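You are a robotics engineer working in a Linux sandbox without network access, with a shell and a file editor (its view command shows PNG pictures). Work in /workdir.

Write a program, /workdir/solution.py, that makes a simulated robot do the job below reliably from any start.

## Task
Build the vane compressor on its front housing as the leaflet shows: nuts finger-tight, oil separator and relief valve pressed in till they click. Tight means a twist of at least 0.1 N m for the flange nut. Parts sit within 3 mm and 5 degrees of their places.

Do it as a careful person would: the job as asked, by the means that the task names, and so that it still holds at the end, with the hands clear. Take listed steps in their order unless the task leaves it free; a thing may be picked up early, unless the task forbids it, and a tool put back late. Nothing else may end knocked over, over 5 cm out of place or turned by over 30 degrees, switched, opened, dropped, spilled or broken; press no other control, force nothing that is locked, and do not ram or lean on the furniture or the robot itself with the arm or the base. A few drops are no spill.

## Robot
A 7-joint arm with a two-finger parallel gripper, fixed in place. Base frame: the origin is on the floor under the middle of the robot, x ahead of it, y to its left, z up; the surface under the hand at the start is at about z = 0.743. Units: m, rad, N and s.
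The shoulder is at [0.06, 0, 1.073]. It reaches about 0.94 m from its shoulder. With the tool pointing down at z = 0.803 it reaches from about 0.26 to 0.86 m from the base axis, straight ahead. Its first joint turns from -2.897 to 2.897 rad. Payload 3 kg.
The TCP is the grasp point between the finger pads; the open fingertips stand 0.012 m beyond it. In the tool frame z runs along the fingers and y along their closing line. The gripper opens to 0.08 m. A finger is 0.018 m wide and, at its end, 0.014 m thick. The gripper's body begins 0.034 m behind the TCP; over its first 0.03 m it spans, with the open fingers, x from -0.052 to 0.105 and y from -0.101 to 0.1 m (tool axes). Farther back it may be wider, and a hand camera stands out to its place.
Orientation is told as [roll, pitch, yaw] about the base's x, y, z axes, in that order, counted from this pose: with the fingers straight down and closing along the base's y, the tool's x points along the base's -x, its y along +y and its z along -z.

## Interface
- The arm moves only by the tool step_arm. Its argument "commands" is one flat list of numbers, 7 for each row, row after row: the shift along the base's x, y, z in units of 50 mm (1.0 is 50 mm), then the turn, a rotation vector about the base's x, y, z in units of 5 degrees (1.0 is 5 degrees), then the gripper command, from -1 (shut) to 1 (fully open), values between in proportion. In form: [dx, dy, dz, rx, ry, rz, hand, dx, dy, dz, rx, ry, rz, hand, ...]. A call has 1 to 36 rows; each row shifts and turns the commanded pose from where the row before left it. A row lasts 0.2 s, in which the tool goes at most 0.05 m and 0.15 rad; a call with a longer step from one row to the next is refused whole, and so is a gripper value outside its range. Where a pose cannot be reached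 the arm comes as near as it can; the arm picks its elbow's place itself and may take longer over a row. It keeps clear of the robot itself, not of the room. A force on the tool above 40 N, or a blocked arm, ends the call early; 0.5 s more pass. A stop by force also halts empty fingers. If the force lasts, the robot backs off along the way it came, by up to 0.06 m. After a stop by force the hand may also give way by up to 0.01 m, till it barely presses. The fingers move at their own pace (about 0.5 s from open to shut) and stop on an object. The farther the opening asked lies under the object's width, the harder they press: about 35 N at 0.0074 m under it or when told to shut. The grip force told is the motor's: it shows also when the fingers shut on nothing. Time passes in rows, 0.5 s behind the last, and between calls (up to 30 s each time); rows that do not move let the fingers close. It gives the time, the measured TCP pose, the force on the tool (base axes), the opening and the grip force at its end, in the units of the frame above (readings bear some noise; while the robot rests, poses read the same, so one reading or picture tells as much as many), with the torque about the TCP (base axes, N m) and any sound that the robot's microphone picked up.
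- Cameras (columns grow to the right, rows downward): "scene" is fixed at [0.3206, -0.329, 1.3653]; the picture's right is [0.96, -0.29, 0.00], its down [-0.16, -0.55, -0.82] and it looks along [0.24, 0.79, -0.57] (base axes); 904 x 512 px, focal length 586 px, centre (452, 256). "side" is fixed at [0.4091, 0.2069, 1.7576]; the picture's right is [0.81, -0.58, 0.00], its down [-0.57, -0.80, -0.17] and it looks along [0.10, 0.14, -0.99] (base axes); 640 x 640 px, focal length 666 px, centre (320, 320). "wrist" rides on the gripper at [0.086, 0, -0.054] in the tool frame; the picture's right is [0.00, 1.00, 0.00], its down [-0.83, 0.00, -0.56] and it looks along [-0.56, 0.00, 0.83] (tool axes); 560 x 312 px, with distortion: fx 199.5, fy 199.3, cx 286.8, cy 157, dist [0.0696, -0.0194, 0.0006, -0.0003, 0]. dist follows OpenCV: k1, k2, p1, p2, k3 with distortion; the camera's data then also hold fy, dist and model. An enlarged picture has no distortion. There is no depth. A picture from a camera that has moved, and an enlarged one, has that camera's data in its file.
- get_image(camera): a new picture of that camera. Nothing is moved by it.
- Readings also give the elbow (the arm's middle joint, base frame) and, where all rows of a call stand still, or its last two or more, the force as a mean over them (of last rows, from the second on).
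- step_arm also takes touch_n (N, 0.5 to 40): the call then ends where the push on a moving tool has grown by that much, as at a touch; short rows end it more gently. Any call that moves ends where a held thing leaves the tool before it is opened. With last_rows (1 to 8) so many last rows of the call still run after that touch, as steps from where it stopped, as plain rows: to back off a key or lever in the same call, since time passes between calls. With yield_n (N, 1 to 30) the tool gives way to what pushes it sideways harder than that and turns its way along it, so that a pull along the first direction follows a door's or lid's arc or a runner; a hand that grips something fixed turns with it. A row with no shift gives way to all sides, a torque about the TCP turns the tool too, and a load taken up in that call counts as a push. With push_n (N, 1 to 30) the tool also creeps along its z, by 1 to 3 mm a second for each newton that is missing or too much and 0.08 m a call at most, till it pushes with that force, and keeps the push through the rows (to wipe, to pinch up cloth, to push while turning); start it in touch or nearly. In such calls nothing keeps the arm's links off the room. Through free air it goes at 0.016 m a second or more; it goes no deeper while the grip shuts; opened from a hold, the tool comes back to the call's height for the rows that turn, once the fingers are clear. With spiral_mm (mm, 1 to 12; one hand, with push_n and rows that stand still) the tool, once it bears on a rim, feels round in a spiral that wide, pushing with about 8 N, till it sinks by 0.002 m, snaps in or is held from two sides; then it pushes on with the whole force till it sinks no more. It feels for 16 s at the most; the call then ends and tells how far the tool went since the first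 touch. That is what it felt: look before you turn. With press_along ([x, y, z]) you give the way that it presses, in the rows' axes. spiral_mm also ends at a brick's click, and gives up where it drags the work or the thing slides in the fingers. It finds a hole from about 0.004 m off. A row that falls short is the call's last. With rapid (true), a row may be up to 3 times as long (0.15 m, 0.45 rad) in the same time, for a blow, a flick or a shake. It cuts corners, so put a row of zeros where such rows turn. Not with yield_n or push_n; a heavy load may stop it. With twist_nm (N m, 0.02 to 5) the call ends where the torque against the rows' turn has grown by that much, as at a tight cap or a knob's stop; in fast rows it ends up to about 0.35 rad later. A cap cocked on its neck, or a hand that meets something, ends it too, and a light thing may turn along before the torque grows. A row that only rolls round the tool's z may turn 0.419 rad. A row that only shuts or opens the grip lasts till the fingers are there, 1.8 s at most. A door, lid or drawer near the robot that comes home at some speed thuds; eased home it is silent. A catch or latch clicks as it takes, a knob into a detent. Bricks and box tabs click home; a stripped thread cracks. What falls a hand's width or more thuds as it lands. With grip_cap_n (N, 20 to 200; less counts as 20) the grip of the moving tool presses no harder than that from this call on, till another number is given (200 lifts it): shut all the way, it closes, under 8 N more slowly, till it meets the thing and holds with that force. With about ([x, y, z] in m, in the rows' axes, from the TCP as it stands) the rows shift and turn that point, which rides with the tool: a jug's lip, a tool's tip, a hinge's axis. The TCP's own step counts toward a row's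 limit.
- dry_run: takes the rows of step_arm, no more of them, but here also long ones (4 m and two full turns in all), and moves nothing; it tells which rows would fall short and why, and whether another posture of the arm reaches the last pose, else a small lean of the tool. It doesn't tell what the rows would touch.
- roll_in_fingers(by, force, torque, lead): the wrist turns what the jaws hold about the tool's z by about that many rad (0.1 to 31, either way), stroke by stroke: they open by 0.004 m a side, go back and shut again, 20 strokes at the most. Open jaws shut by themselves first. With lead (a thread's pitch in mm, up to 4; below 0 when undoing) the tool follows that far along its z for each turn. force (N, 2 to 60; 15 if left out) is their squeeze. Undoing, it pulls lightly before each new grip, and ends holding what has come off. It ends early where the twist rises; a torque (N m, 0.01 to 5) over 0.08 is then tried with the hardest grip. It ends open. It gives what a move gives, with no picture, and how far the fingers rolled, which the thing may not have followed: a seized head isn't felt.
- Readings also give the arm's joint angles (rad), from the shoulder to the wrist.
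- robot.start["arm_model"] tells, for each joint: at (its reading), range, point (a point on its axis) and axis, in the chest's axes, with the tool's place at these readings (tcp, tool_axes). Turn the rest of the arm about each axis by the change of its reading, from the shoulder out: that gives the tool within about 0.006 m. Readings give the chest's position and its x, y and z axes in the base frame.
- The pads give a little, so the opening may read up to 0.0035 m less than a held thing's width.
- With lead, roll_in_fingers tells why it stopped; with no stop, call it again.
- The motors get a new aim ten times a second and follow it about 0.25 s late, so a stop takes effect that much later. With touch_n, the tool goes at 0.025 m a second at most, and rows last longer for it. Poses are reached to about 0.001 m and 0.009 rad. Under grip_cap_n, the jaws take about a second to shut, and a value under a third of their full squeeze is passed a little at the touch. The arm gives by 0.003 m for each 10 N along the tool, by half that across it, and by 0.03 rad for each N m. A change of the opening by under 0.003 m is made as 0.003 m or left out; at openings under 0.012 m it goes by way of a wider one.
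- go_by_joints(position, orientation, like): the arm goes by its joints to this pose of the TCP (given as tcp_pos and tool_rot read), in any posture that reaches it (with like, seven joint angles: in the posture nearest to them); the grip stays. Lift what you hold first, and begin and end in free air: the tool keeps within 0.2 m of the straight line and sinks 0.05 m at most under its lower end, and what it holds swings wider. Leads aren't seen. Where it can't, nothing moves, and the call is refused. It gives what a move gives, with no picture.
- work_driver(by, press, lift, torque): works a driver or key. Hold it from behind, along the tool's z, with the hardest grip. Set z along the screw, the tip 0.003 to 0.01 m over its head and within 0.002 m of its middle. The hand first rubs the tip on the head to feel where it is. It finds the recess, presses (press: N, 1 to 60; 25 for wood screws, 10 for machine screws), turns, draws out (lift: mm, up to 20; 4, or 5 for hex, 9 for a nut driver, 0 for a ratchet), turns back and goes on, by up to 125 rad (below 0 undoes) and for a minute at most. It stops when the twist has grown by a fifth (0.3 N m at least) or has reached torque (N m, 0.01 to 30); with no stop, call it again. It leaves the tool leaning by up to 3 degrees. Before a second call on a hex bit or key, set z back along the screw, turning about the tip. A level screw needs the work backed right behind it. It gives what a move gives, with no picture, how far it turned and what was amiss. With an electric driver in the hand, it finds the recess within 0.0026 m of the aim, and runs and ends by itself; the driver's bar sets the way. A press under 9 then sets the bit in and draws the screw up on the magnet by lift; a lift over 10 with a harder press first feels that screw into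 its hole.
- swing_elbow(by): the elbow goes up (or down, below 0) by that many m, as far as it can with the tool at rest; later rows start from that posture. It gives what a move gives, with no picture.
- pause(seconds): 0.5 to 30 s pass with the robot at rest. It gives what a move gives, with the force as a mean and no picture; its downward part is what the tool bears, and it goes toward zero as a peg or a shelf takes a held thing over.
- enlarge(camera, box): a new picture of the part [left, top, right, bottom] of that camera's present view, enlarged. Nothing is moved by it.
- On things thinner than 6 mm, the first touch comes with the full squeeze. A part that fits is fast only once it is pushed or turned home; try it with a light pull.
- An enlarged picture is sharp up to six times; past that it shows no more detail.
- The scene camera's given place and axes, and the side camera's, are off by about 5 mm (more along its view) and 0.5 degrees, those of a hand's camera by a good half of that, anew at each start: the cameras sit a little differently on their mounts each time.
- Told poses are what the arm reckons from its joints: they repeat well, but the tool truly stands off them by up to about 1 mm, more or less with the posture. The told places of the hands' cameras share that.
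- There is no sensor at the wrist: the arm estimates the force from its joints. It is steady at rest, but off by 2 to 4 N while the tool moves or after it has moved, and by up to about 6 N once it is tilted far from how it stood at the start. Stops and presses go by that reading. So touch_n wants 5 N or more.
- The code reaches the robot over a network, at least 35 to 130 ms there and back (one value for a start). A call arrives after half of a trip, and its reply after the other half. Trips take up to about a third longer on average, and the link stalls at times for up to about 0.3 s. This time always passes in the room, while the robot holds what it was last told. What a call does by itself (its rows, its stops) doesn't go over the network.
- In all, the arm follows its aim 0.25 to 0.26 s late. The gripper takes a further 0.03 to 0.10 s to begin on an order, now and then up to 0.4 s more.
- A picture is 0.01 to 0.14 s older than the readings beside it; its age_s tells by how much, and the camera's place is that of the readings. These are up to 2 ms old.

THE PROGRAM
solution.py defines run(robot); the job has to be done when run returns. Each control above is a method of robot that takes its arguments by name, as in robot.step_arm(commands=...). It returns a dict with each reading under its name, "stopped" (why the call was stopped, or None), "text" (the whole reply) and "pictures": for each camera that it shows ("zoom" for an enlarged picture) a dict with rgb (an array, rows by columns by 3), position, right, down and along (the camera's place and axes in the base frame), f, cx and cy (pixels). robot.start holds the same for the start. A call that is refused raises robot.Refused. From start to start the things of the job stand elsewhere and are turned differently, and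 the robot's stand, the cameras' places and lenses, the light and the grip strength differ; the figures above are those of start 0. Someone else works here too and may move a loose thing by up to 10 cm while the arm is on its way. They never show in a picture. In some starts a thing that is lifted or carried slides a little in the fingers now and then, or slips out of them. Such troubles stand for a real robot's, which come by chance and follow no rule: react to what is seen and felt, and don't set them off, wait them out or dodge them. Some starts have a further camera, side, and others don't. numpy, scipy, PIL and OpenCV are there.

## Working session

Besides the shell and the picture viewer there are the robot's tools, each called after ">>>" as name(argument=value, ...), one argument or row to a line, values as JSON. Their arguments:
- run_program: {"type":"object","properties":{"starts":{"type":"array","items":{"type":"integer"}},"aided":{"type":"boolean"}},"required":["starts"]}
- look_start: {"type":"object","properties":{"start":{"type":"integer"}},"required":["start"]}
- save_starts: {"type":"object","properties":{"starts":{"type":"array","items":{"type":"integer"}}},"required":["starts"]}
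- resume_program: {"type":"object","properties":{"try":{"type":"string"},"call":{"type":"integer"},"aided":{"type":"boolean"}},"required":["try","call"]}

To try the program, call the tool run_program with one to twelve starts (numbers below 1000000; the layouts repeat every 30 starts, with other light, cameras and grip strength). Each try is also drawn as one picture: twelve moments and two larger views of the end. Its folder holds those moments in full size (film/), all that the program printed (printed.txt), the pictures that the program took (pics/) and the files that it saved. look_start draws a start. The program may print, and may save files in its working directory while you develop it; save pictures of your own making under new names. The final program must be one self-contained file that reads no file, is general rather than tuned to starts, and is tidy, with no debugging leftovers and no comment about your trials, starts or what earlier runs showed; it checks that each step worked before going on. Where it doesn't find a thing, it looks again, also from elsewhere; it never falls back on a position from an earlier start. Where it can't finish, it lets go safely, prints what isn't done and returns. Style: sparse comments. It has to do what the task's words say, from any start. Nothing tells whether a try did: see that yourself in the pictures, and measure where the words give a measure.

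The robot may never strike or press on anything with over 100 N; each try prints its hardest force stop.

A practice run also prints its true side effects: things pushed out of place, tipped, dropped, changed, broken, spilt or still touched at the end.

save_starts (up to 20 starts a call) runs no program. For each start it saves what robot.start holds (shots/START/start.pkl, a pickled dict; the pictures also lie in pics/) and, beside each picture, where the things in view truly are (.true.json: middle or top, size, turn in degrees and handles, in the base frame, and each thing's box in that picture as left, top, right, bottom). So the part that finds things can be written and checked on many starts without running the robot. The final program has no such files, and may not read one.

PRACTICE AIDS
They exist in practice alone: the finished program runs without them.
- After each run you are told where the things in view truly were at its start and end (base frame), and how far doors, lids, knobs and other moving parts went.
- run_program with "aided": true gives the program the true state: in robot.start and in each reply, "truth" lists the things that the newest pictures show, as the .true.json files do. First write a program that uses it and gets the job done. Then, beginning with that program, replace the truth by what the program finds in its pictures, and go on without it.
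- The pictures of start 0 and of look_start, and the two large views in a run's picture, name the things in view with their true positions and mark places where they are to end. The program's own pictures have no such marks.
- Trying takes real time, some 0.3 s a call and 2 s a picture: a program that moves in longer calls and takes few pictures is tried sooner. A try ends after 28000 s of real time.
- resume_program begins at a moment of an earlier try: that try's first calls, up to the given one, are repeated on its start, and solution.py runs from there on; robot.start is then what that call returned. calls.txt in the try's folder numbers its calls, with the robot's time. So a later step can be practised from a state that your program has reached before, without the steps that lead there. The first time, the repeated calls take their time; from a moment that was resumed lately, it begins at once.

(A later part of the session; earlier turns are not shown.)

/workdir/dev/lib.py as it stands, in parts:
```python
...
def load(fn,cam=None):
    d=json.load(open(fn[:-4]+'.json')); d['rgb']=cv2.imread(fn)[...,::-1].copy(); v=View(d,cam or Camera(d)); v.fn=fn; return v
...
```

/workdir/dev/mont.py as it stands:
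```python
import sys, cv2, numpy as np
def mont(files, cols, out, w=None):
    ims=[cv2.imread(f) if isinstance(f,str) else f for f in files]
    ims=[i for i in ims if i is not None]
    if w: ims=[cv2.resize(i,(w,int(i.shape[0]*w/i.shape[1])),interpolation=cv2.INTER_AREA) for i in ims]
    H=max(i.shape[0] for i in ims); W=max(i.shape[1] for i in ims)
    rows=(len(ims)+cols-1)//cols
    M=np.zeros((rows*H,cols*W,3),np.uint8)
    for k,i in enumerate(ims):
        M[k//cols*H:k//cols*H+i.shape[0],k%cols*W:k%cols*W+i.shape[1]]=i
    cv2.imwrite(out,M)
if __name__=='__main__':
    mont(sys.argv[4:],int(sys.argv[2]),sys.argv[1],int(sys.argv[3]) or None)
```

```bash
cd /workdir && cat src/c_vision.py; cat dev/build.sh; cat dev/debug.py 2>/dev/null || ls dev src
```

```text
# ---------------------------------------------------------------- vision

RESTING = np.array([30, 30, 0.01, 1e-5, 1e-5, 1.0])
LEVEL = np.array([30, 30, 20, 1e-5, 1e-5, 1.0])
LOOSE = np.array([30, 30, 8, 0.3, 0.3, 1.0])
FIXED = np.full(6, 1e-5)
BINS = 8
BEECH = np.array([160.0, 122, 76])


class Camera:
    """What sets a camera apart: mount corrects its told pose, gain its colours."""

    def __init__(self, picture):
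        self.mount = np.eye(4)
        pixels = np.asarray(picture['rgb'], float).reshape(-1, 3)
        wood = pixels[(pixels[:, 0] > 1.4 * pixels[:, 2]) & (pixels[:, 1] > 40)]
        self.gain = BEECH / np.median(wood, axis=0) if len(wood) > 2000 else np.ones(3)


class View:
    """One undistorted picture; screens are (shape, pose) pairs that stand in its way."""

    def __init__(self, picture, camera, screens=()):
        self.camera = camera
        self.rgb = (picture['rgb'] * camera.gain).astype(np.float32)
        self.told = shift(*np.array(picture['position']) * 1000)
        axes = np.column_stack([picture[k] for k in ('right', 'down', 'along')])
        self.told[:3, :3] = Rotation.from_matrix(axes).as_matrix()
        self.f, self.centre = picture['f'], np.array([picture['cx'], picture['cy']]) - 0.5
        self.extent = np.array(self.rgb.shape[1::-1])
        self.screens = list(screens)
        self.layer_cache = {}

    @property
    def pose(self):
        return self.told @ self.camera.mount

    @property
    def eye(self):
        return self.pose[:3, 3]

    def project(self, points):
        q = apply(inv(self.pose), points)
        return q[..., :2] / np.maximum(q[..., 2:], 1) * self.f + self.centre

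    def shows(self, pixels, margin=2):
        return ((pixels > margin) & (pixels < self.extent - 1 - margin)).all(-1)

    def at_height(self, pixel, z):
        ray = self.pose[:3, :3] @ np.append((pixel - self.centre) / self.f, 1)
        return self.eye + ray * (z - self.eye[2]) / min(ray[2], -1e-3)

    def pixel_size(self, point):
        return max(apply(inv(self.pose), point)[2], 1) / self.f

    @cached_property
    def gradients(self):
        return structure(self.rgb, 0.8)

    @cached_property
    def paints(self):
        return paint_maps(cv2.GaussianBlur(self.rgb, (0, 0), 0.7))

    @cached_property
    def wood(self):
        size = int(self.f / 25) | 1
        return cv2.morphologyEx((self.paints[WOOD] > 0.5).astype(np.uint8), cv2.MORPH_OPEN, np.ones((size, size)))

    def layers(self, level):
        """Edge maps by direction, then paint maps, of the picture shrunk by sqrt(2) ** level."""
        if level not in self.layer_cache:
            scale = 2 ** (-level / 2)
            rgb = cv2.resize(self.rgb, None, fx=scale, fy=scale, interpolation=cv2.INTER_AREA)
            tensor = structure(rgb, 0.5)
            maps = np.array([edge_strength(tensor, polar(1, np.pi * k / BINS)) for k in range(BINS)], np.float32)
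            maps = np.array([cv2.GaussianBlur(m / (m + 5), (0, 0), 0.6) for m in maps])
            maps -= 0.5 * np.roll(maps, BINS // 2, 0)
            self.layer_cache[level] = np.concatenate([maps, paint_maps(rgb)])
        return self.layer_cache[level]

    def features(self, shape, pose, screens=None):
        """Edge and skin samples of a shape that this view can see, in the shape's frame."""
        eye = apply(inv(pose), self.eye)
        edges, skin = shape.aspect(eye)
        rays = unit(skin[:, :3] - eye)
        mirrored = rays - 2 * skin[:, 3:6] * (rays * skin[:, 3:6]).sum(1, keepdims=True)
        # Steel looks grey only where it mirrors the ceiling.
        skin = skin[(skin[:, 6] != STEEL) | (mirrored @ pose[2, :3] > 0.2)]
        if screens is not None:
            points = apply(pose, np.vstack([outline(edges, eye), skin[:, :3]]))
            points += unit(self.eye - points) * 1.5
            seen = self.shows(self.project(points))
            for other, where in self.screens + list(screens):
                seen[seen] = ~other.hides(apply(inv(where), points[seen]), apply(inv(where), self.eye))
            edges, skin = edges[seen[:len(edges)]], skin[seen[len(edges):]]
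        return edges, skin

    def trace(self, edges, pose):
        """Points, pixels and pixel normals of edge samples."""
        points = apply(pose, outline(edges, apply(inv(pose), self.eye)))
        pixels = self.project(points)
        along = unit(self.project(points + 0.1 * edges[:, 3:6] @ pose[:3, :3].T) - pixels)
        return points, pixels, along[:, ::-1] * [1, -1]

    def probe(self, pixels, normals, spread):
        """Offset to the picture's edges near each pixel, and how well they agree with it."""
        steps = np.arange(-np.ceil(5 * spread) - 1, np.ceil(5 * spread) + 2) / 2
        at = (pixels[:, None] + normals[:, None] * steps[:, None]).astype(np.float32)
        tensor = cv2.remap(self.gradients, at[..., 0], at[..., 1], cv2.INTER_CUBIC)
        g = edge_strength(tensor, normals[:, None])
        left, mid, right = g[:, :-2], g[:, 1:-1], g[:, 2:]
        offset = steps[1:-1] + np.clip(0.25 * (right - left) / np.maximum(2 * mid - left - right, 1e-3), -1, 1)
        weight = (mid > left) * (mid >= right) * mid ** 2 / (mid ** 2 + 9) * np.exp(-0.5 * (offset / spread) ** 2)
        pull = weight ** 2 * np.sqrt(mid)
        return (pull * offset).sum(1) / (pull.sum(1) + 1e-9), weight.max(1)


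def structure(rgb, blur):
    image = cv2.GaussianBlur(np.sqrt(rgb + 6) * 16, (0, 0), blur)
    gx, gy = (cv2.Scharr(image, -1, *d, scale=1 / 32) for d in ((1, 0), (0, 1)))
    return np.dstack([(gx * gx).sum(2), (gx * gy).sum(2), (gy * gy).sum(2)])


def edge_strength(tensor, normal):
    xx, xy, yy = np.moveaxis(tensor, -1, 0)
    across = xx * normal[..., 0] ** 2 + 2 * xy * normal[..., 0] * normal[..., 1] + yy * normal[..., 1] ** 2
    return np.sqrt(np.maximum(across - 3 * abs(xx + yy - across), 0))


def paint_maps(rgb):
    r, g, b = np.moveaxis(np.log(rgb + 6), -1, 0)
    value, warm, red = rgb.max(2), r - b, r - g
    grey = ramp(warm, 0.55, 0.35) * ramp(warm, -0.7, -0.45)
    return np.array([
        grey * ramp(value, 30, 50),
        ramp(value, 75, 50) * ramp(abs(warm), 0.8, 0.5),
        ramp(red, 0.7, 1.0) * ramp(g - b, 0.7, 0.4),
        ramp(g - b, 0.7, 0.95) * ramp(red, -0.1, 0.05),
        ramp(warm, -0.5, -0.9),
        grey * ramp(value, 60, 90),
        ramp(warm, 0.35, 0.5) * ramp(g - b, 0.95, 0.8) * ramp(red, 0.6, 0.5) * ramp(red, 0.08, 0.16)
        * ramp(value, 35, 50)], np.float32)


def refine(shape, pose, views, slack=RESTING, frame=np.eye(4), screens=(), spread=1.5, camera=None):
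    """Draws the shape onto the pictures' edges. slack: how far it may shift and turn, in the axes of frame."""
    axes = frame[:3, :3]
    prior = 1 / np.r_[slack, [3, 3, 4, 0.01, 0.01, 0.01]] ** 2
    moved = np.zeros(12)
    for k, width in enumerate(np.r_[np.geomspace(spread, 0.25, 9), 0.2, 0.2]):
        if k % 4 == 0:
            samples = [view.features(shape, pose, screens)[0] for view in views]
        pivot = apply(pose, shape.middle)
        normal, rhs = np.diag(prior), -prior * moved
        for view, edges in zip(views, samples):
            if len(edges) < 5:
                continue
            points, pixels, normals = view.trace(edges, pose)
            sigma = np.clip(width / view.pixel_size(pivot), 0.8, 16)
            offset, weight = view.probe(pixels, normals, sigma)
            q = apply(inv(view.pose), points)
            in_camera = np.c_[normals, -(normals * q[:, :2]).sum(1) / q[:, 2]] * view.f / q[:, 2:]
            in_base = in_camera @ view.pose[:3, :3].T
            jacobian = np.c_[in_base @ axes, np.cross(points - pivot, in_base) @ axes,
                             np.c_[-in_camera, np.cross(in_camera, q)] * (camera is not None)]
            weight = weight * edges[:, 7] / sigma ** 2
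            normal += jacobian.T @ (jacobian * weight[:, None])
            rhs += jacobian.T @ (offset * weight)
        step = np.linalg.solve(normal, rhs)
        moved += step
        pose = shift(*pivot + axes @ step[:3]) @ turn(axes @ step[3:6]) @ shift(*-pivot) @ pose
        if camera:
            camera.mount = camera.mount @ shift(*step[6:9]) @ turn(step[9:])
    return pose


def evidence(shape, pose, views, screens=()):
    """Shares of the shape's edges and paint that the pictures confirm, and the share of it in sight."""
    sums = np.zeros(5)
    for view in views:
        edges, skin = view.features(shape, pose, screens)
        sums[4] += view.features(shape, pose)[0][:, 7].sum()
        if len(edges):
            _, pixels, normals = view.trace(edges, pose)
            spread = np.clip(0.22 / view.pixel_size(apply(pose, shape.middle)), 0.8, 8)
            sums[:2] += view.probe(pixels, normals, spread)[1] @ edges[:, 7], edges[:, 7].sum()
        u, v = np.round(view.project(apply(pose, skin[:, :3]))).astype(int).T
        sums[2:4] += view.paints[skin[:, 6].astype(int), v, u].sum(), len(skin)
    return sums[0] / (sums[1] + 3), sums[2] / (sums[3] + 0.5), sums[1] / (sums[4] + 1)


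def match(shape, pose, views, screens=()):
    edges, paint, _ = evidence(shape, pose, views, screens)
    return edges * (0.3 + 0.7 * ramp(paint, 0.1, 0.6))


def bare_share(points, views, screens=()):
    """For each point, the share of pictures that show the bare table there; a half where none shows it."""
    bare, seen = np.zeros((2, len(points)))
    for view in views:
        pixels = view.project(points)
        shown = view.shows(pixels)
        for shape, pose in view.screens + list(screens):
            shown[shown] = ~shape.hides(apply(inv(pose), points[shown]), apply(inv(pose), view.eye))
        u, v = np.round(pixels[shown]).astype(int).T
        bare[shown] += view.wood[v, u]
        seen += shown
    return (bare + 0.1) / (seen + 0.2)


def scan(shape, view, stances, around, reach, keep=4):
    """Slides the shape, in each stance (a pose over the origin), across the picture; best poses first."""
    height = np.mean([apply(s, shape.middle)[2] for s in stances])
    middle = view.at_height(view.extent / 2, height)
    wanted = np.clip(shape.size / 45, 0.55, 6.0)
    level = max(0, round(2 * np.log2(wanted / view.pixel_size(middle))))
    scale = 2 ** (-level / 2)
    half = int(np.clip(min(0.05, 9 / shape.size) * view.f * scale, 3, 16))
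    pad = 2 * half + 1
    layers = np.pad(view.layers(level), ((0, 0), (pad, pad), (pad, pad)))
    _, rows, columns = layers.shape
    slides = lattice(*[np.arange(-half, half + 1)] * 2)
    offsets = slides @ [1, columns]
    main_paint = BINS + np.bincount(shape.skin[:, 6].astype(int))[:UNPAINTED].argmax()
    stances = [s for k in range(4) for s in stances[k::4]]
    found = []
    for pixel in lattice(*[np.arange(half, n * scale + half, pad) / scale for n in view.extent]):
        spot = view.at_height(pixel, height)
        size = view.pixel_size(spot) / scale
        if norm(spot[:2] - around[:2]) > reach + 2 * half * size:
            continue
        u, v = (pixel * scale).astype(int) + pad
        r = int(half + 0.5 * shape.size / size)
        if layers[main_paint, max(v - r, 0):v + r, max(u - r, 0):u + r].sum() < 0.03 * (shape.size / size) ** 2:
            continue
        best, top = [], 0
        for count, stance in enumerate(stances):
            if count > 3 + len(stances) / 4 and top < 0.3:
                break
            centre = apply(stance, shape.middle)
            pose = shift(*view.at_height(pixel, centre[2]) - centre) @ stance
            edges, skin = view.features(shape, pose)
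            edges, skin = edges[::len(edges) // 130 + 1], skin[:30]
            _, pixels, normals = view.trace(edges, pose)
            layer = np.r_[np.round(heading(normals.T) / np.pi * BINS) % BINS, BINS + skin[:, 6]]
            pixels = np.vstack([pixels, view.project(apply(pose, skin[:, :3]))])
            cells = np.clip(np.round((pixels + 0.5) * scale - 0.5) + pad, half, [columns - half - 1, rows - half - 1])
            index = (layer * rows * columns + cells @ [1, columns]).astype(int)
            weights = np.r_[edges[:, 7] / (edges[:, 7].sum() + 1), np.full(len(skin), 0.3 / (len(skin) + 1))]
            scores = weights.astype(np.float32) @ layers.take(index[:, None] + offsets)
            k = scores.argmax()
            top = max(top, scores[k])
            spot = view.at_height(pixel + slides[k] / scale, centre[2])
            if norm(spot[:2] - around[:2]) < reach:
                best.append((scores[k], spot, shift(*spot - centre) @ stance))
        found += sorted(best, key=lambda c: -c[0])[:6]
    chosen = []
    for score, spot, pose in sorted(found, key=lambda c: -c[0]):
        if len(chosen) < keep and score > 0.22 and all(
                norm(spot - s) > 0.3 * shape.size or norm(between(pose, p)) > 0.6 for s, p in chosen):
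            chosen.append((spot, pose))
    return [pose for _, pose in chosen]


def headings(shape, stance, fold=1):
    """The stance at every heading that looks different."""
    span = np.ptp(apply(stance, shape.skin[:300, :3])[:, :2], axis=0).max()
    count = int(np.ceil(min(60, span * 1.5) / fold)) if fold else 1
    return [spin(2 * np.pi * k / count / max(fold, 1)) @ stance for k in range(count)]


def upright(shape, z):
    return headings(shape, shift(z=z), shape.fold)


def best_of(scored):
    return max(scored, key=lambda c: c[0], default=(0, None))


def detect(shape, view, stances, around, reach, slack=RESTING, screens=(), keep=4):
    """Scored poses of the shape in one picture, best first."""
    poses = [refine(shape, p, [view], slack, screens=screens, spread=max(1.0, shape.size / 35))
             for p in scan(shape, view, stances, around, reach, keep)]
    return sorted(((match(shape, p, [view], screens), p) for p in poses), key=lambda c: -c[0])
#!/bin/bash
# build.sh [final | extra overlay files]
cd /workdir
if [ "$1" = final ]; then cat src/*.py | grep -v '#DBG$' > solution.py; else cat src/*.py dev/debug.py "$@" > solution.py; fi
python3 -m py_compile solution.py && wc -l solution.py


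import time as _time, pickle as _pickle, traceback as _tb, os as _os
np.set_printoptions(suppress=True, linewidth=220, precision=2)
_t0 = _time.time(); _shown = [0]; _robot = [None]
def note(*a): print(f'[{_time.time() - _t0:.0f}s #{getattr(_robot[0], "_n", 0)}]', *a, flush=True)
def desc(p): return f"({p[0,3]:.1f},{p[1,3]:.1f},{p[2,3]:.1f}) yaw {heading(p[:,0])/DEG:.1f} tilt {tilt(p)/DEG:.1f}"
def show(v, items, screens=(), text=''):
    im = np.clip(v.rgb[..., ::-1], 0, 255).astype(np.uint8).copy()
    raw = cv2.imencode('.png', np.clip(v.rgb / v.camera.gain + .5, 0, 255).astype(np.uint8))[1]
    for i, (shape, pose) in enumerate(items):
        e, s = v.features(shape, pose, list(screens) + (items[:i] if text == 'hover' else []))
        for u in v.trace(e, pose)[1]: cv2.circle(im, tuple(int(x) for x in np.clip(u * 16, -1e6, 1e6)), 7, [(0,255,0),(255,0,255),(255,255,0),(0,0,255)][i % 4], -1, cv2.LINE_AA, 4)
    _shown[0] += 1
    label = f'{_shown[0]} {text}'
    cv2.putText(im, label, (4, 18), 0, .6, (0,0,0), 3); cv2.putText(im, label, (4, 18), 0, .6, (0,255,255), 1)
    name = f'v{_shown[0]:03d}_{text.split()[0]}'
    cv2.imwrite(name + '.jpg', im)
    sc = lambda l: [(s.name, p) for s, p in l]
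    _pickle.dump(dict(raw=raw, told=v.told, f=v.f, centre=v.centre, mount=v.camera.mount, gain=v.camera.gain, own=sc(v.screens), items=sc(items), screens=sc(screens)), open(name + '.pkl', 'wb'))
    print('        <', name)
def checkpoint(b):
    a = b.arm
    _pickle.dump(dict(things=[(t.shape.name, t.pose.tolist(), t.loose, t.setbacks) for t in b.bench.things], table=float(b.bench.table), clutter=b.bench.clutter.round().astype(int).tolist(),
                      mount=a.camera.mount.tolist(), gain=a.camera.gain.tolist(), aim=a.aim.tolist(), opening=float(a.opening), done=b.done), open(f'ck{b.done:02d}.pkl', 'wb'))
    note('checkpoint', b.done)
def after_step(b):
    checkpoint(b)
    if 'truth' not in b.arm.robot.start: return
    H = b.survey.housing.pose
    for t in b.arm.robot.get_image(camera='wrist')['truth']:
        q = apply(inv(H), np.array(t['centre']) * 1e3)
        if np.hypot(*q[:2]) < 60 and t['name'] == STEPS[b.done - 1][0].name: note('  TRUTH', t['name'], q.round(1), round(t['yaw'] - heading(H[:3, 0]) / DEG, 1), t['tilt'], np.array(t['foot_top_z']) * 1e3 - H[2, 3])
_run = run
def run(robot):
    _robot[0] = robot
    try: _run(robot)
    except Exception: print(_tb.format_exc())
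    note('END')
    print('\n' * 2500)
```

```bash
cd /workdir && python3 dev/brief.py 021 330
```

```text
## 021_start2
{off course [ 2.36 2.4 -0.39] [-0. -0. -0.]}
0 bearing @98s#75: plan2.03/lean10 chk0.67 v001 in1.2/1.7 pr0.2
1 cylinder @151s#106: plan0.42 chk0.77 v005 in61.2/61.4
2 rotor @182s#124: plan0.15 chk0.67 v008 in18.4/40.0 eased40.4
3 vane @219s#151: plan1.66 chk0.63 v011 in16.4/16.0 pr0.8
4 vane @258s#171: plan1.75 chk0.7 v014 in17.0/16.0 pr0.7
5 vane @310s#193: plan1.48 chk0.71 v017 in16.5/16.0 pr1.1
6 vane @352s#216: plan1.01 chk0.67 v020 in16.4/16.0 pr0.9
7 vane @391s#236: plan2.16 chk0.66 v023 in16.9/16.0 pr1.0
8 sleeve @428s#256: plan1.11/lean10 chk0.79 v026 in15.6/15.0
9 sleeve @481s#275: plan0.35 chk0.72 v029 in16.0/15.0
10 plate @509s#292: plan0.46 chk0.78 v032 in25.9/26.0
11 bearing @539s#309: plan2.67/lean45 chk0.77 v035 in-0.0/2.5 eased-0.0 in1.2/2.5 pr0.5
12 nut @658s#352: plan0.63 chk0.74 v040 in-0.5/1.5 turn-2.0/13.7
13 nut @779s#398: plan0.94 chk0.74 v043 in-2.4/1.5 turn-2.2/13.7
14 nut @906s#444: plan0.52 chk0.74 v046 in-0.5/1.5 turn-2.0/13.7
15 nut @1025s#488: plan0.5 chk0.73 v049 in-0.8/1.5 turn-2.0/13.5 turn-5.2/13.1 turn-5.2/13.0 turn-5.2/13.0 turn-5.2/13.3
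16 valve @1237s#572: plan0.41 chk0.73 v060 !THE RELIEF VALVE HAS MOVED plan0.35 chk0.73 v061 in0.6/8.0 eased1.3 in1.5/8.0 eased2.2 !STOPPED IN ROW 2: IT SANK AND BEARS AGAIN, OR IS HELD FROM TWO SIDES; THE COMMANDED POSE IS NOW THE MEASURED O felt2.4 in1.4/4.0 eased2.6 !STOPPED IN ROW 2: IT SANK AND BEARS AGAIN, OR IS HELD FROM 
17 separator @2032s#703: plan0.15 chk0.73 v075 in5.2/4.0 {heard snap} !THE COMPRESSOR IS BUILT. {END 2104s}
```

```bash
cd /workdir && ls runs/021* | head; f=$(ls runs/021*/printed.txt runs/021*/*/printed.txt 2>/dev/null | head -1); echo $f; grep -n "===== relief" $f; awk '/===== relief/,0' $f | grep -v '^$' | grep -v '<' | cut -c1-170 | head -60
```

```text
calls.txt
ck00.pkl
ck01.pkl
ck02.pkl
ck03.pkl
ck04.pkl
ck05.pkl
ck06.pkl
ck07.pkl
ck08.pkl
runs/021_start2/printed.txt
446:[1237s #572] ===== relief valve 16 982.4
[1237s #572] ===== relief valve 16 982.4
[1239s #572] plan 0.41 Seat True part (256.9,-29.6,-52.0) yaw 91.0 tilt 0.0 grasp (0.0,0.0,33.5) yaw 0.0 tilt 0.0 28 lean 0 strain 0
[1243s #574]   recheck 0.73 [ 0.17  0.36 -0.  ] 28.3
the relief valve has moved
[1244s #574] plan 0.35 Seat True part (256.6,-29.4,-52.0) yaw 119.3 tilt 0.0 grasp (0.0,0.0,33.5) yaw 0.0 tilt 0.0 28 lean 0 strain 0
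[1247s #576]   recheck 0.73 [ 0.23  0.06 -0.  ] 1.7
[1250s #580]   settled 1 [ 0.46 -0.11 -0.12] [-0.   -0.36 -0.05]
[1251s #581]   gripped 13.0 36.1 [ 0.   0.1 -0.2]
[1263s #584]   in hand 0.58 [0.   0.22 0.65] [ 0. -0. -0.]
[1263s #584]   in hand 0.65 [0.87 0.22 0.19] [ 0.   -0.53 -0.  ]
[1263s #584]   drift end plate [0.67 0.98 0.52] [-0.02 -0.43  0.  ] -0.7 yaw 92
[1275s #586]   settled 1 [ 0.09 -0.32 -0.23] [ 0.21 -0.19  0.07]
[1285s #587]   led in 0.6 of 8.0 True [-0.5  0.7  2.8] [-0.11  0.08]
[1285s #587]   press 0.0 0.0 [-0.5  0.7  2.8] 13.0
[1290s #588]   press -0.4 1.4 [-1.   0.6  5.3] 13.0
[1296s #589]   press -0.7 2.2 [-1.5  0.4  6.4] 13.0
[1301s #590]   press -0.7 3.0 [-1.7  0.3  7.2] 13.0
[1305s #591]   eased in 1.3
[1311s #593]   in hand 0.46 [-0.   -0.14 -0.68] [ 0. -0.  0.]
[1311s #593]   in hand 0.65 [ 1.04 -0.19 -0.88] [ 0.   -2.06  0.  ]
[1311s #593]   drift end plate [0.66 0.98 0.53] [-0.04 -0.68 -0.  ] -0.7 yaw 92
[1324s #595]   settled 1 [ 0.34  0.24 -0.71] [ 0.21 -0.19  0.07]
[1334s #596]   led in 1.5 of 8.0 True [-0.9  0.5  3.4] [0.04 0.44]
[1334s #596]   press 0.0 0.0 [-0.9  0.5  3.4] 13.0
[1339s #597]   press -0.3 1.3 [-1.4  0.5  5.1] 13.0
[1344s #598]   press -0.5 2.3 [-2.1  0.2  6.7] 13.0
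[1349s #599]   press -0.8 3.0 [-3.1  0.4  9.4] 13.0
[1354s #600]   press -0.8 3.0 [-3.1  0.1  9.1] 13.0
[1357s #601]   eased in 2.2
[1387s #602] spiral low a turn about the tool's z of: [4.363, -2.618]
the tool went since the first touch: [-0.0013, -0.0018, -0.0004]
chest position: [-0.0001, 0.0, 1.0731]
chest axes: [[1.0, 0.0, 0.0], [0.0, 1.0, 0.0], [0.0, 0.0, 1.0]]
stopped in row 2: it sank and bears again, or is held from two sides; the commanded pose is now the measured one
[1387s #602]   felt in 2.4 [ 1.59  0.44 -5.6 ]
[1393s #604]   in hand 0.34 [ 0.   -0.25  0.66] [-0. -0.  0.]
[1393s #604]   in hand 0.63 [ 1.69 -0.2   1.04] [-0.   -5.68  0.  ]
[1393s #604]   drift end plate [0.68 0.98 0.53] [ 0.01 -0.66  0.  ] -0.7 yaw 92
[1404s #606]   in hand 0.64 [0.   0.12 0.05] [-0. -0.  0.]
[1404s #606]   in hand 0.65 [ 0.28  0.12 -0.18] [-0.    0.03  0.  ]
[1404s #606]   drift end plate [0.68 0.98 0.53] [-0.09 -0.59 -0.  ] -0.6 yaw 92
[1417s #608]   settled 1 [-0.2   0.2  -0.87] [-0.38 -0.01  0.32]
[1428s #609]   led in 1.4 of 4.0 True [0.3 0.5 1.8] [-0.   0.8]
[1428s #609]   press 0.0 0.0 [0.3 0.5 1.8] 13.1
[1433s #610]   press -0.4 1.7 [-0.3  0.2  4.2] 13.1
[1438s #611]   press -1.0 2.5 [-1.1  0.   6.3] 13.1
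[1442s #612]   press -1.2 3.1 [-1.9  0.   8. ] 13.1
[1445s #613]   eased in 2.6
[1468s #614] spiral a turn about the tool's z of: [4.363, -2.618]
the tool went since the first touch: [-0.001, 0.0002, 0.0005]
chest position: [-0.0002, 0.0, 1.0731]
chest axes: [[1.0, 0.0, 0.0001], [0.0, 1.0, 0.0], [-0.0001, 0.0, 1.0]]
stopped in row 2: it sank and bears again, or is held from two sides; the commanded pose is now the measured one
[1468s #614]   felt in 2.0 [-1.07  0.42 -2.15]
the relief valve cannot be set down
[1474s #616]   in hand 0.58 [ 0.   -0.11 -0.02] [-0. -0. -0.]
[1474s #616]   in hand 0.68 [ 0.48 -0.11 -0.18] [-0.   -1.03 -0.  ]
[1474s #616]   drift end plate [0.69 0.98 0.53] [-0.15 -0.52 -0.  ] -0.7 yaw 92
[1484s #618]   settled 1 [-0.1   0.61  0.11] [0.2  0.51 0.27]
[1493s #619]   led in 2.3 of 4.0 False [-0.7  1.8  3.5] [-0.1   0.41]
```

```bash
cd /workdir && f=runs/021_start2/printed.txt; awk '/===== relief/,0' $f | grep -v '^$' | grep -v '<' | grep -v chest | cut -c1-150 | tail -n +61 | tail -100
```

```text
[1628s #639] spiral a turn about the tool's z of: [4.363, -2.618]
the tool went since the first touch: [-0.001, 0.0001, 0.0003]
stopped in row 2: it sank and bears again, or is held from two sides; the commanded pose is now the measured one
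[1628s #639]   felt in 2.3 [-0.28  0.58 -1.69]
the relief valve cannot be set down
[1634s #641]   in hand 0.49 [-0.    0.01 -0.01] [ 0. -0.  0.]
[1634s #641]   in hand 0.68 [ 0.59 -0.11  0.36] [-0.   -2.84  0.  ]
[1634s #641]   drift end plate [0.69 0.97 0.52] [-0.08 -0.75  0.  ] -0.7 yaw 92
[1650s #644]   settled 2 [-0.08 -0.33 -0.41] [ 0.33 -0.18  0.34]
[1656s #645]   led in 0.7 of 4.0 True [ 0.4 -0.5 -2. ] [-0.38 -0.33]
[1656s #645]   press 0.0 0.0 [ 0.4 -0.5 -2. ] 13.0
[1661s #646]   press -1.3 1.9 [-0.2 -0.6  1.7] 13.0
[1666s #647]   press -2.0 3.4 [-1.6 -0.7  4.5] 13.0
[1671s #648]   press -2.5 4.2 [-3.  -0.4  7.7] 13.1
[1676s #649]   press -2.5 4.6 [-2.6 -0.6  6.7] 13.0
[1681s #650]   press -2.6 5.5 [-1.7 -0.7 10. ] 13.0
[1685s #651]   eased in 2.7
[1691s #653]   in hand 0.4 [-0.   -0.14 -0.16] [ 0. -0. -0.]
[1691s #653]   in hand 0.68 [ 0.38 -0.27  0.59] [ 0.   -3.67 -0.  ]
[1691s #653]   drift end plate [0.69 0.96 0.52] [-0.   -0.68 -0.  ] -0.7 yaw 92
[1699s #654]   settled 0 [ 0.    0.13 -0.32] [ 0.3   0.51 -0.17]
[1707s #655]   led in 2.3 of 4.0 False [-1.2  0.8  4.4] [-0.27  0.8 ]
[1707s #655]   press 0.0 2.4 [-1.2  0.8  4.4] 13.3
[1712s #656]   press -0.1 3.6 [-1.4  2.4  6.6] 13.3
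[1717s #657]   press -0.5 4.2 [-3.1  0.7  8.7] 13.3
[1721s #658]   press -0.5 4.3 [-3.   0.7  8.4] 13.3
[1727s #659]   eased in 2.0
[1754s #660] spiral turn about the tool's z of: [4.189, -2.618]
the tool went since the first touch: [-0.0012, -0.0011, 0.0002]
stopped in row 2: it sank and bears again, or is held from two sides; the commanded pose is now the measured one
[1754s #660]   felt in 1.8 [ 0.53  0.74 -2.13]
[1759s #662]   in hand 0.43 [-0.    0.13 -0.63] [-0. -0. -0.]
[1759s #662]   in hand 0.63 [ 0.78  0.02 -0.38] [-0.   -3.29 -0.  ]
[1760s #662]   drift end plate [0.66 0.98 0.51] [-0.14 -0.79 -0.  ] -0.6 yaw 92
[1774s #665]   settled 2 [-0.7  -0.04 -0.2 ] [-0.24  0.29  0.26]
[1783s #666]   led in 1.0 of 4.0 True [0.8 0.7 1.4] [-0.1   0.03]
[1783s #666]   press 0.0 0.0 [0.8 0.7 1.4] 13.3
[1787s #667]   press -1.2 1.0 [-0.3  0.3  4. ] 13.3
[1792s #668]   press -1.5 2.2 [-1.   0.3  5. ] 13.3
[1797s #669]   press -1.8 3.1 [-2.   0.3  7.2] 13.3
[1802s #670]   press -2.0 3.4 [ 0.3 -0.7  7.9] 13.3
[1807s #671]   press -2.0 3.7 [ 0.3 -0.7  7.9] 13.3
[1812s #672]   eased in 2.5
[1844s #673] spiral turn about the tool's z of: [4.189, -2.443]
the tool went since the first touch: [-0.0008, -0.0003, 0.0002]
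stopped in row 2: it sank and bears again, or is held from two sides; the commanded pose is now the measured one
[1844s #673]   felt in 2.5 [ 0.47  0.17 -1.44]
the relief valve cannot be set down
[1851s #676]   in hand 0.4 [-0.    0.05  0.15] [ 0. -0. -0.]
[1851s #676]   in hand 0.64 [ 0.71 -0.04  0.31] [-0.   -3.78 -0.  ]
[1852s #676]   drift end plate [0.7  0.97 0.51] [-0.01 -0.42 -0.  ] -0.6 yaw 92
[1864s #678]   settled 1 [-0.45  0.2  -0.16] [ 0.03  0.19 -0.05]
[1874s #679]   led in 0.9 of 4.0 True [0.2 1.6 0.2] [-0.29  1.17]
[1874s #679]   press 0.0 0.0 [0.2 1.6 0.2] 13.0
[1879s #680]   press -0.9 1.7 [-3.2  2.4  4.2] 13.0
[1884s #681]   press -1.9 2.1 [-1.9  2.   5.8] 13.0
[1889s #682]   press -1.9 3.0 [-1.6  1.8  6.9] 13.0
[1893s #683]   press -2.2 3.7 [-2.2  1.6  8.4] 13.0
[1898s #684]   press -2.2 3.9 [-2.1  1.6  8.5] 13.0
[1904s #685]   eased in 3.1
[1904s #685]   press 0.0 0.0 [-3.2  1.1  2.6] 13.0
[1909s #686]   press -0.2 4.8 [-7.4  0.6 12.5] 13.0
[1915s #687]   press -2.3 7.7 [-7.8  0.  18.6] 13.0
[1929s #688]   press -3.2 10.4 [-6.8  0.4 24.3] 13.1
[1944s #689]   press -3.2 12.4 [-9.2  0.  28.6] 13.1
[1960s #690]   press -3.3 13.3 [-7.2 -0.7 29.6] 13.1
[2005s #694]   drift end plate [0.63 0.96 0.47] [-0.05 -0.62  0.  ] -0.5 yaw 92
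[2005s #694]   gauge [0.71 0.97 0.95] (-2.0,-0.2,0.0) yaw 57.1 tilt 0.0
[2005s #694]      raised []
[2009s #697]   press 0.0 1.8 [-0.9 -0.4  4.3] 0.0
[2016s #698] heard snap
[2016s #698]   press -2.5 4.3 [-2.4 -1.   9.5] 0.0
[2021s #699]   press -2.6 9.2 [-7.1 -1.2 19.7] 0.0
[2027s #700]   pressed to 0.2
[2031s #702]   drift end plate [0.69 0.97 0.48] [-0.25 -0.49 -0.  ] -0.8 yaw 92
[2032s #702]   gauge [0.6  0.93 0.93] (-0.6,0.6,-0.0) yaw 52.9 tilt 0.0
[2032s #702]      raised []
[2032s #702] checkpoint 17
[2032s #703] ===== oil separator 17 1180.4
[2033s #703] plan 0.15 Seat True part (255.4,32.4,-52.0) yaw 91.0 tilt 0.0 grasp (0.0,0.0,33.5) yaw 0.0 tilt 0.0 36 lean 0 strain 0
[2036s #705]   recheck 0.73 [-0.25  0.14 -0.  ] 0.0
[2039s #709]   settled 1 [-0.17 -0.35 -0.62] [-0.2  -0.01 -0.28]
[2040s #710]   gripped 22.0 36.2 [-1.5 -1.7  0.8]
[2048s #713]   in hand 0.6 [-0.   -0.18  0.3 ] [-0.  0. -0.]
[2048s #713]   in hand 0.61 [-0.15 -0.17  0.31] [-0.    0.53 -0.  ]
[2048s #713]   drift end plate [0.65 0.97 0.41] [-0.09 -0.19  0.  ] -1.0 yaw 92
[2052s #715]   settled 1 [-0.09 -0.54 -0.58] [-0.   -0.    0.07]
[2057s #716]   led in 5.2 of 4.0 False [-0.4  0.4  1.2] [-0.19 -0.24]
[2057s #716]   press 0.0 -0.5 [-0.4  0.4  1.2] 22.0
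[2062s #717]   press -1.4 3.1 [0.2 0.2 6.1] 22.0
[2068s #718]   press -1.5 8.0 [-3.3  0.  15.2] 22.0
[2074s #719] heard snap
[2074s #719]   press -2.6 11.6 [-8.6  0.4 23.5] 22.0
[2080s #720]   press -2.6 13.8 [-4.6  1.3 24.7] 22.0
[2099s #724]   drift end plate [0.64 1.   0.37] [-0.2  -0.13  0.  ] -0.0 yaw 92
[2099s #724]   gauge [0.72 0.98 0.89] (0.2,0.2,-0.0) yaw 5.1 tilt 0.0
[2099s #724]      raised []
[2099s #724] checkpoint 18
The compressor is built.
[2104s #728] END
```

```bash
cd /workdir && ls runs/021_start2/ | grep -E 'v0(6|7)' | grep jpg | tr '\n' ' '; cat dev/lib.py; python3 - <<'E'
import pickle,cv2,numpy as np
ims=[]
for n in ('v062_hover','v073_gauge','v074_gauge','v076_hover'):
    try:d=pickle.load(open(f'/workdir/runs/021_start2/{n}.pkl','rb'))
    except Exception as e: print(e); continue
    im=cv2.imdecode(d['raw'],1)[...,::-1]; print(im.shape)
    h,w=im.shape[:2]
    ims.append(cv2.resize(im[:, w//2-h//2:w//2+h//2],(700,700),interpolation=cv2.INTER_CUBIC))
cv2.imwrite('/tmp/m.png',np.vstack([np.hstack(ims[:2]),np.hstack(ims[2:4])]))
E
```

```text
v060_recheck.jpg v061_recheck.jpg v062_hover.jpg v063_hover.jpg v064_hover.jpg v065_hover.jpg v066_hover.jpg v067_hover.jpg v068_hover.jpg v069_hover.jpg v070_hover.jpg v071_hover.jpg v072_hover.jpg v073_gauge.jpg v074_gauge.jpg v075_recheck.jpg v076_hover.jpg v077_gauge.jpg import os
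os.environ['OMP_NUM_THREADS']=os.environ['OPENBLAS_NUM_THREADS']='1'
import glob, json, sys, time, pickle
sys.path.insert(0,'/workdir/dev')
for _f in sorted(glob.glob('/workdir/src/*.py')): exec(compile(open(_f).read(),_f,'exec'))
from mont import mont
np.set_printoptions(suppress=True,linewidth=200,precision=2)
def load(fn,cam=None):
    d=json.load(open(fn[:-4]+'.json')); d['rgb']=cv2.imread(fn)[...,::-1].copy(); v=View(d,cam or Camera(d)); v.fn=fn; return v
def draw(v,items,k=1,screens=(),text=''):
    im=cv2.resize(np.clip(v.rgb[...,::-1],0,255).astype(np.uint8),None,fx=k,fy=k,interpolation=cv2.INTER_CUBIC)
    for i,(shape,pose) in enumerate(items):
        e,s=v.features(shape,pose,screens)
        for u in v.trace(e,pose)[1]: cv2.circle(im,tuple(int(x) for x in np.clip(((u+.5)*k-.5)*16,-1e6,1e6)),9,[(0,255,0),(255,0,255),(255,255,0),(0,0,255)][i%4],-1,cv2.LINE_AA,4)
    if text: cv2.putText(im,text,(4,16),0,.5,(0,0,0),3); cv2.putText(im,text,(4,16),0,.5,(0,255,255),1)
    return im
def desc(p): return f"({p[0,3]:.1f},{p[1,3]:.1f},{p[2,3]:.1f}) yaw {heading(p[:,0])/DEG:.1f} tilt {np.arccos(np.clip(p[2,2],-1,1))/DEG:.1f}"
M0=shift(1.1,-1.41,3.76)@turn(-np.array([.12,.08,.49])*.01)
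def truth(n):
    out={}
    for f in glob.glob(f'/workdir/shots/{n}/pics/*.true.json'):
        for t in json.load(open(f))['things']: out[(t['name'],tuple(t['centre']))]=t
    return list(out.values())
CAM=np.array([[0,-0.8266,-0.5628,84.77],[1,0,0,-.3],[0,-0.5628,0.8266,-55.2],[0,0,0,1]])
def wload(fn,mount,gap=80):
    v=load(fn,mount); v.tool=v.told@inv(CAM); v.screens=fingers(v.tool,gap); return v
def survey_views(n):
    d=sorted(glob.glob(f'/workdir/runs/01[34]_start{n}'))[-1]; mount=load(sorted(glob.glob(d+'/pics/*zoom.png'))[12]).camera
    vs=[wload(f,mount) for f in sorted(glob.glob(d+'/pics/*zoom.png'))]
    k=8 if '013' in d else 7
    return load(d+'/pics/000_scene.png'),mount,vs[:k],[v for v in vs[k:] if v.f>260],[v for v in vs[k:] if v.f<=260]
def tune(make,p,steps,cases,slack,rounds=2,mounts=False,screens=lambda c:(),spread=1):
    base=make(**p)
    def mk(q):
        s=make(**q); s.__dict__['skin']=base.skin; return s
    def sc(s):
        tot=np.zeros(2)
        for c in cases:
            for v in c[1]:
                e,_=v.features(s,c[0],screens(c))
                if len(e)<3: continue
                _,px,nr=v.trace(e,c[0]); tot+=v.probe(px,nr,max(.8,.15/v.pixel_size(c[0][:3,3])))[1].sum(),len(e)
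        return tot[0]/tot[1]
    for r in range(rounds):
        s=mk(p)
        for c in cases: c[0]=refine(s,c[0],c[1],slack,spread=spread,camera=c[1][0].camera if mounts else None,screens=screens(c))
        for k,st in steps.items():
            xs=p[k]+st*np.arange(-4,5)/(1+r); ys=np.array([sc(mk({**p,k:x})) for x in xs]); p[k]=float(xs[np.convolve(np.pad(ys,1,'edge'),[.5,1,.5],'valid').argmax()])
            if r==0: print('  ',k,round(p[k],2),(ys-ys.min())*100)
        print({k:round(v,2) for k,v in p.items()},round(sc(mk(p)),3),flush=True)
    return p
def note(*a): print(*a,flush=True)

def load_view(path):
    import pickle, cv2
    d = pickle.load(open(path, 'rb'))
    shapes = {s.name: s for s in globals().values() if isinstance(s, Shape)}
    cam = Camera.__new__(Camera); cam.mount, cam.gain = d['mount'], d['gain']
    t = d['told']
    pic = dict(rgb=cv2.imdecode(d['raw'], 1), position=t[:3, 3] / 1000, right=t[:3, 0], down=t[:3, 1], along=t[:3, 2], f=d['f'], cx=d['centre'][0] + .5, cy=d['centre'][1] + .5)
    un = lambda l: [(shapes[n], p) for n, p in l]
    return View(pic, cam, un(d['own'])), un(d['items']), un(d['screens'])
(312, 560, 3)
(312, 560, 3)
(312, 560, 3)
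(312, 560, 3)
```

View /tmp/m.png

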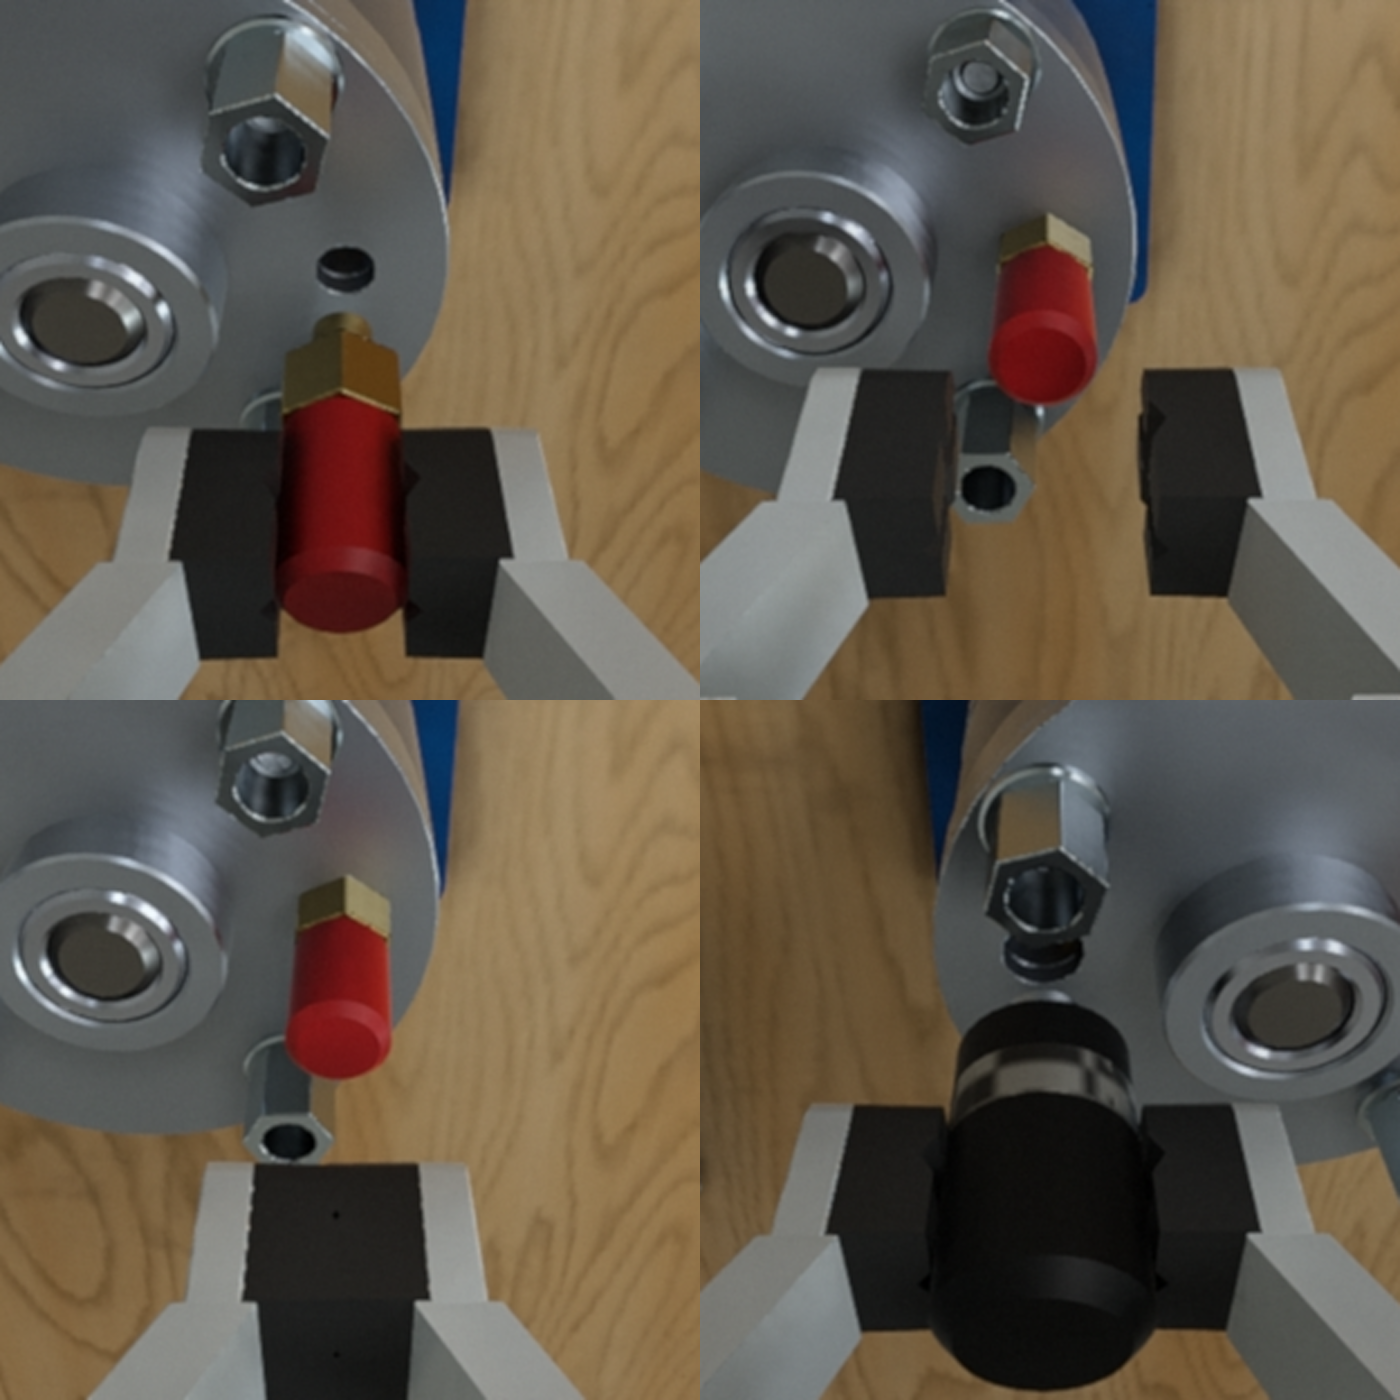

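```bash
cd /workdir && grep TRUTH runs/021_start2/printed.txt | grep -E 'vane|rotor' | tail -8 | cut -c1-120; grep TRUTH runs/021_start2/printed.txt | grep rotor | cut -c1-120; python3 - <<'E'
import pickle,cv2,numpy as np,glob
ims=[]
for n in ('v019','v022','v025','v028'):
    d=pickle.load(open(glob.glob(f'/workdir/runs/021_start2/{n}*.pkl')[0],'rb'))
    im=cv2.imdecode(d['raw'],1)[...,::-1]
    im=(255*(im/255.)**0.6).astype(np.uint8)
    h,w=im.shape[:2]
    ims.append(cv2.resize(im[:, w//2-h//2:w//2+h//2],(600,600),interpolation=cv2.INTER_CUBIC))
cv2.imwrite('/tmp/m.png',np.vstack([np.hstack(ims[:2]),np.hstack(ims[2:4])]))
E
```

```text
[391s #236]   TRUTH vane [-21.9   7.3  19.8] 144.0 0 [-0.19 39.81]
[391s #236]   TRUTH vane [-1.4 19.6 19.8] 251.0 0 [-0.19 39.81]
[391s #236]   TRUTH vane [18.2  8.9 19.8] 179.0 0 [-0.19 39.81]
[428s #256]   TRUTH vane [ -8.7 -15.2  19.8] 35.0 0 [-0.19 39.81]
[428s #256]   TRUTH vane [-21.9   7.3  19.8] 144.0 0 [-0.19 39.81]
[428s #256]   TRUTH vane [-1.4 19.6 19.8] 251.0 0 [-0.19 39.81]
[428s #256]   TRUTH vane [18.2  8.9 19.8] 179.0 0 [-0.19 39.81]
[428s #256]   TRUTH vane [ 13.4 -12.9  19.8] 107.0 0 [-0.19 39.81]
[219s #151]   TRUTH slotted rotor [-0.1  0.6 13.8] -73.0 0 [-38.19  65.81]
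```

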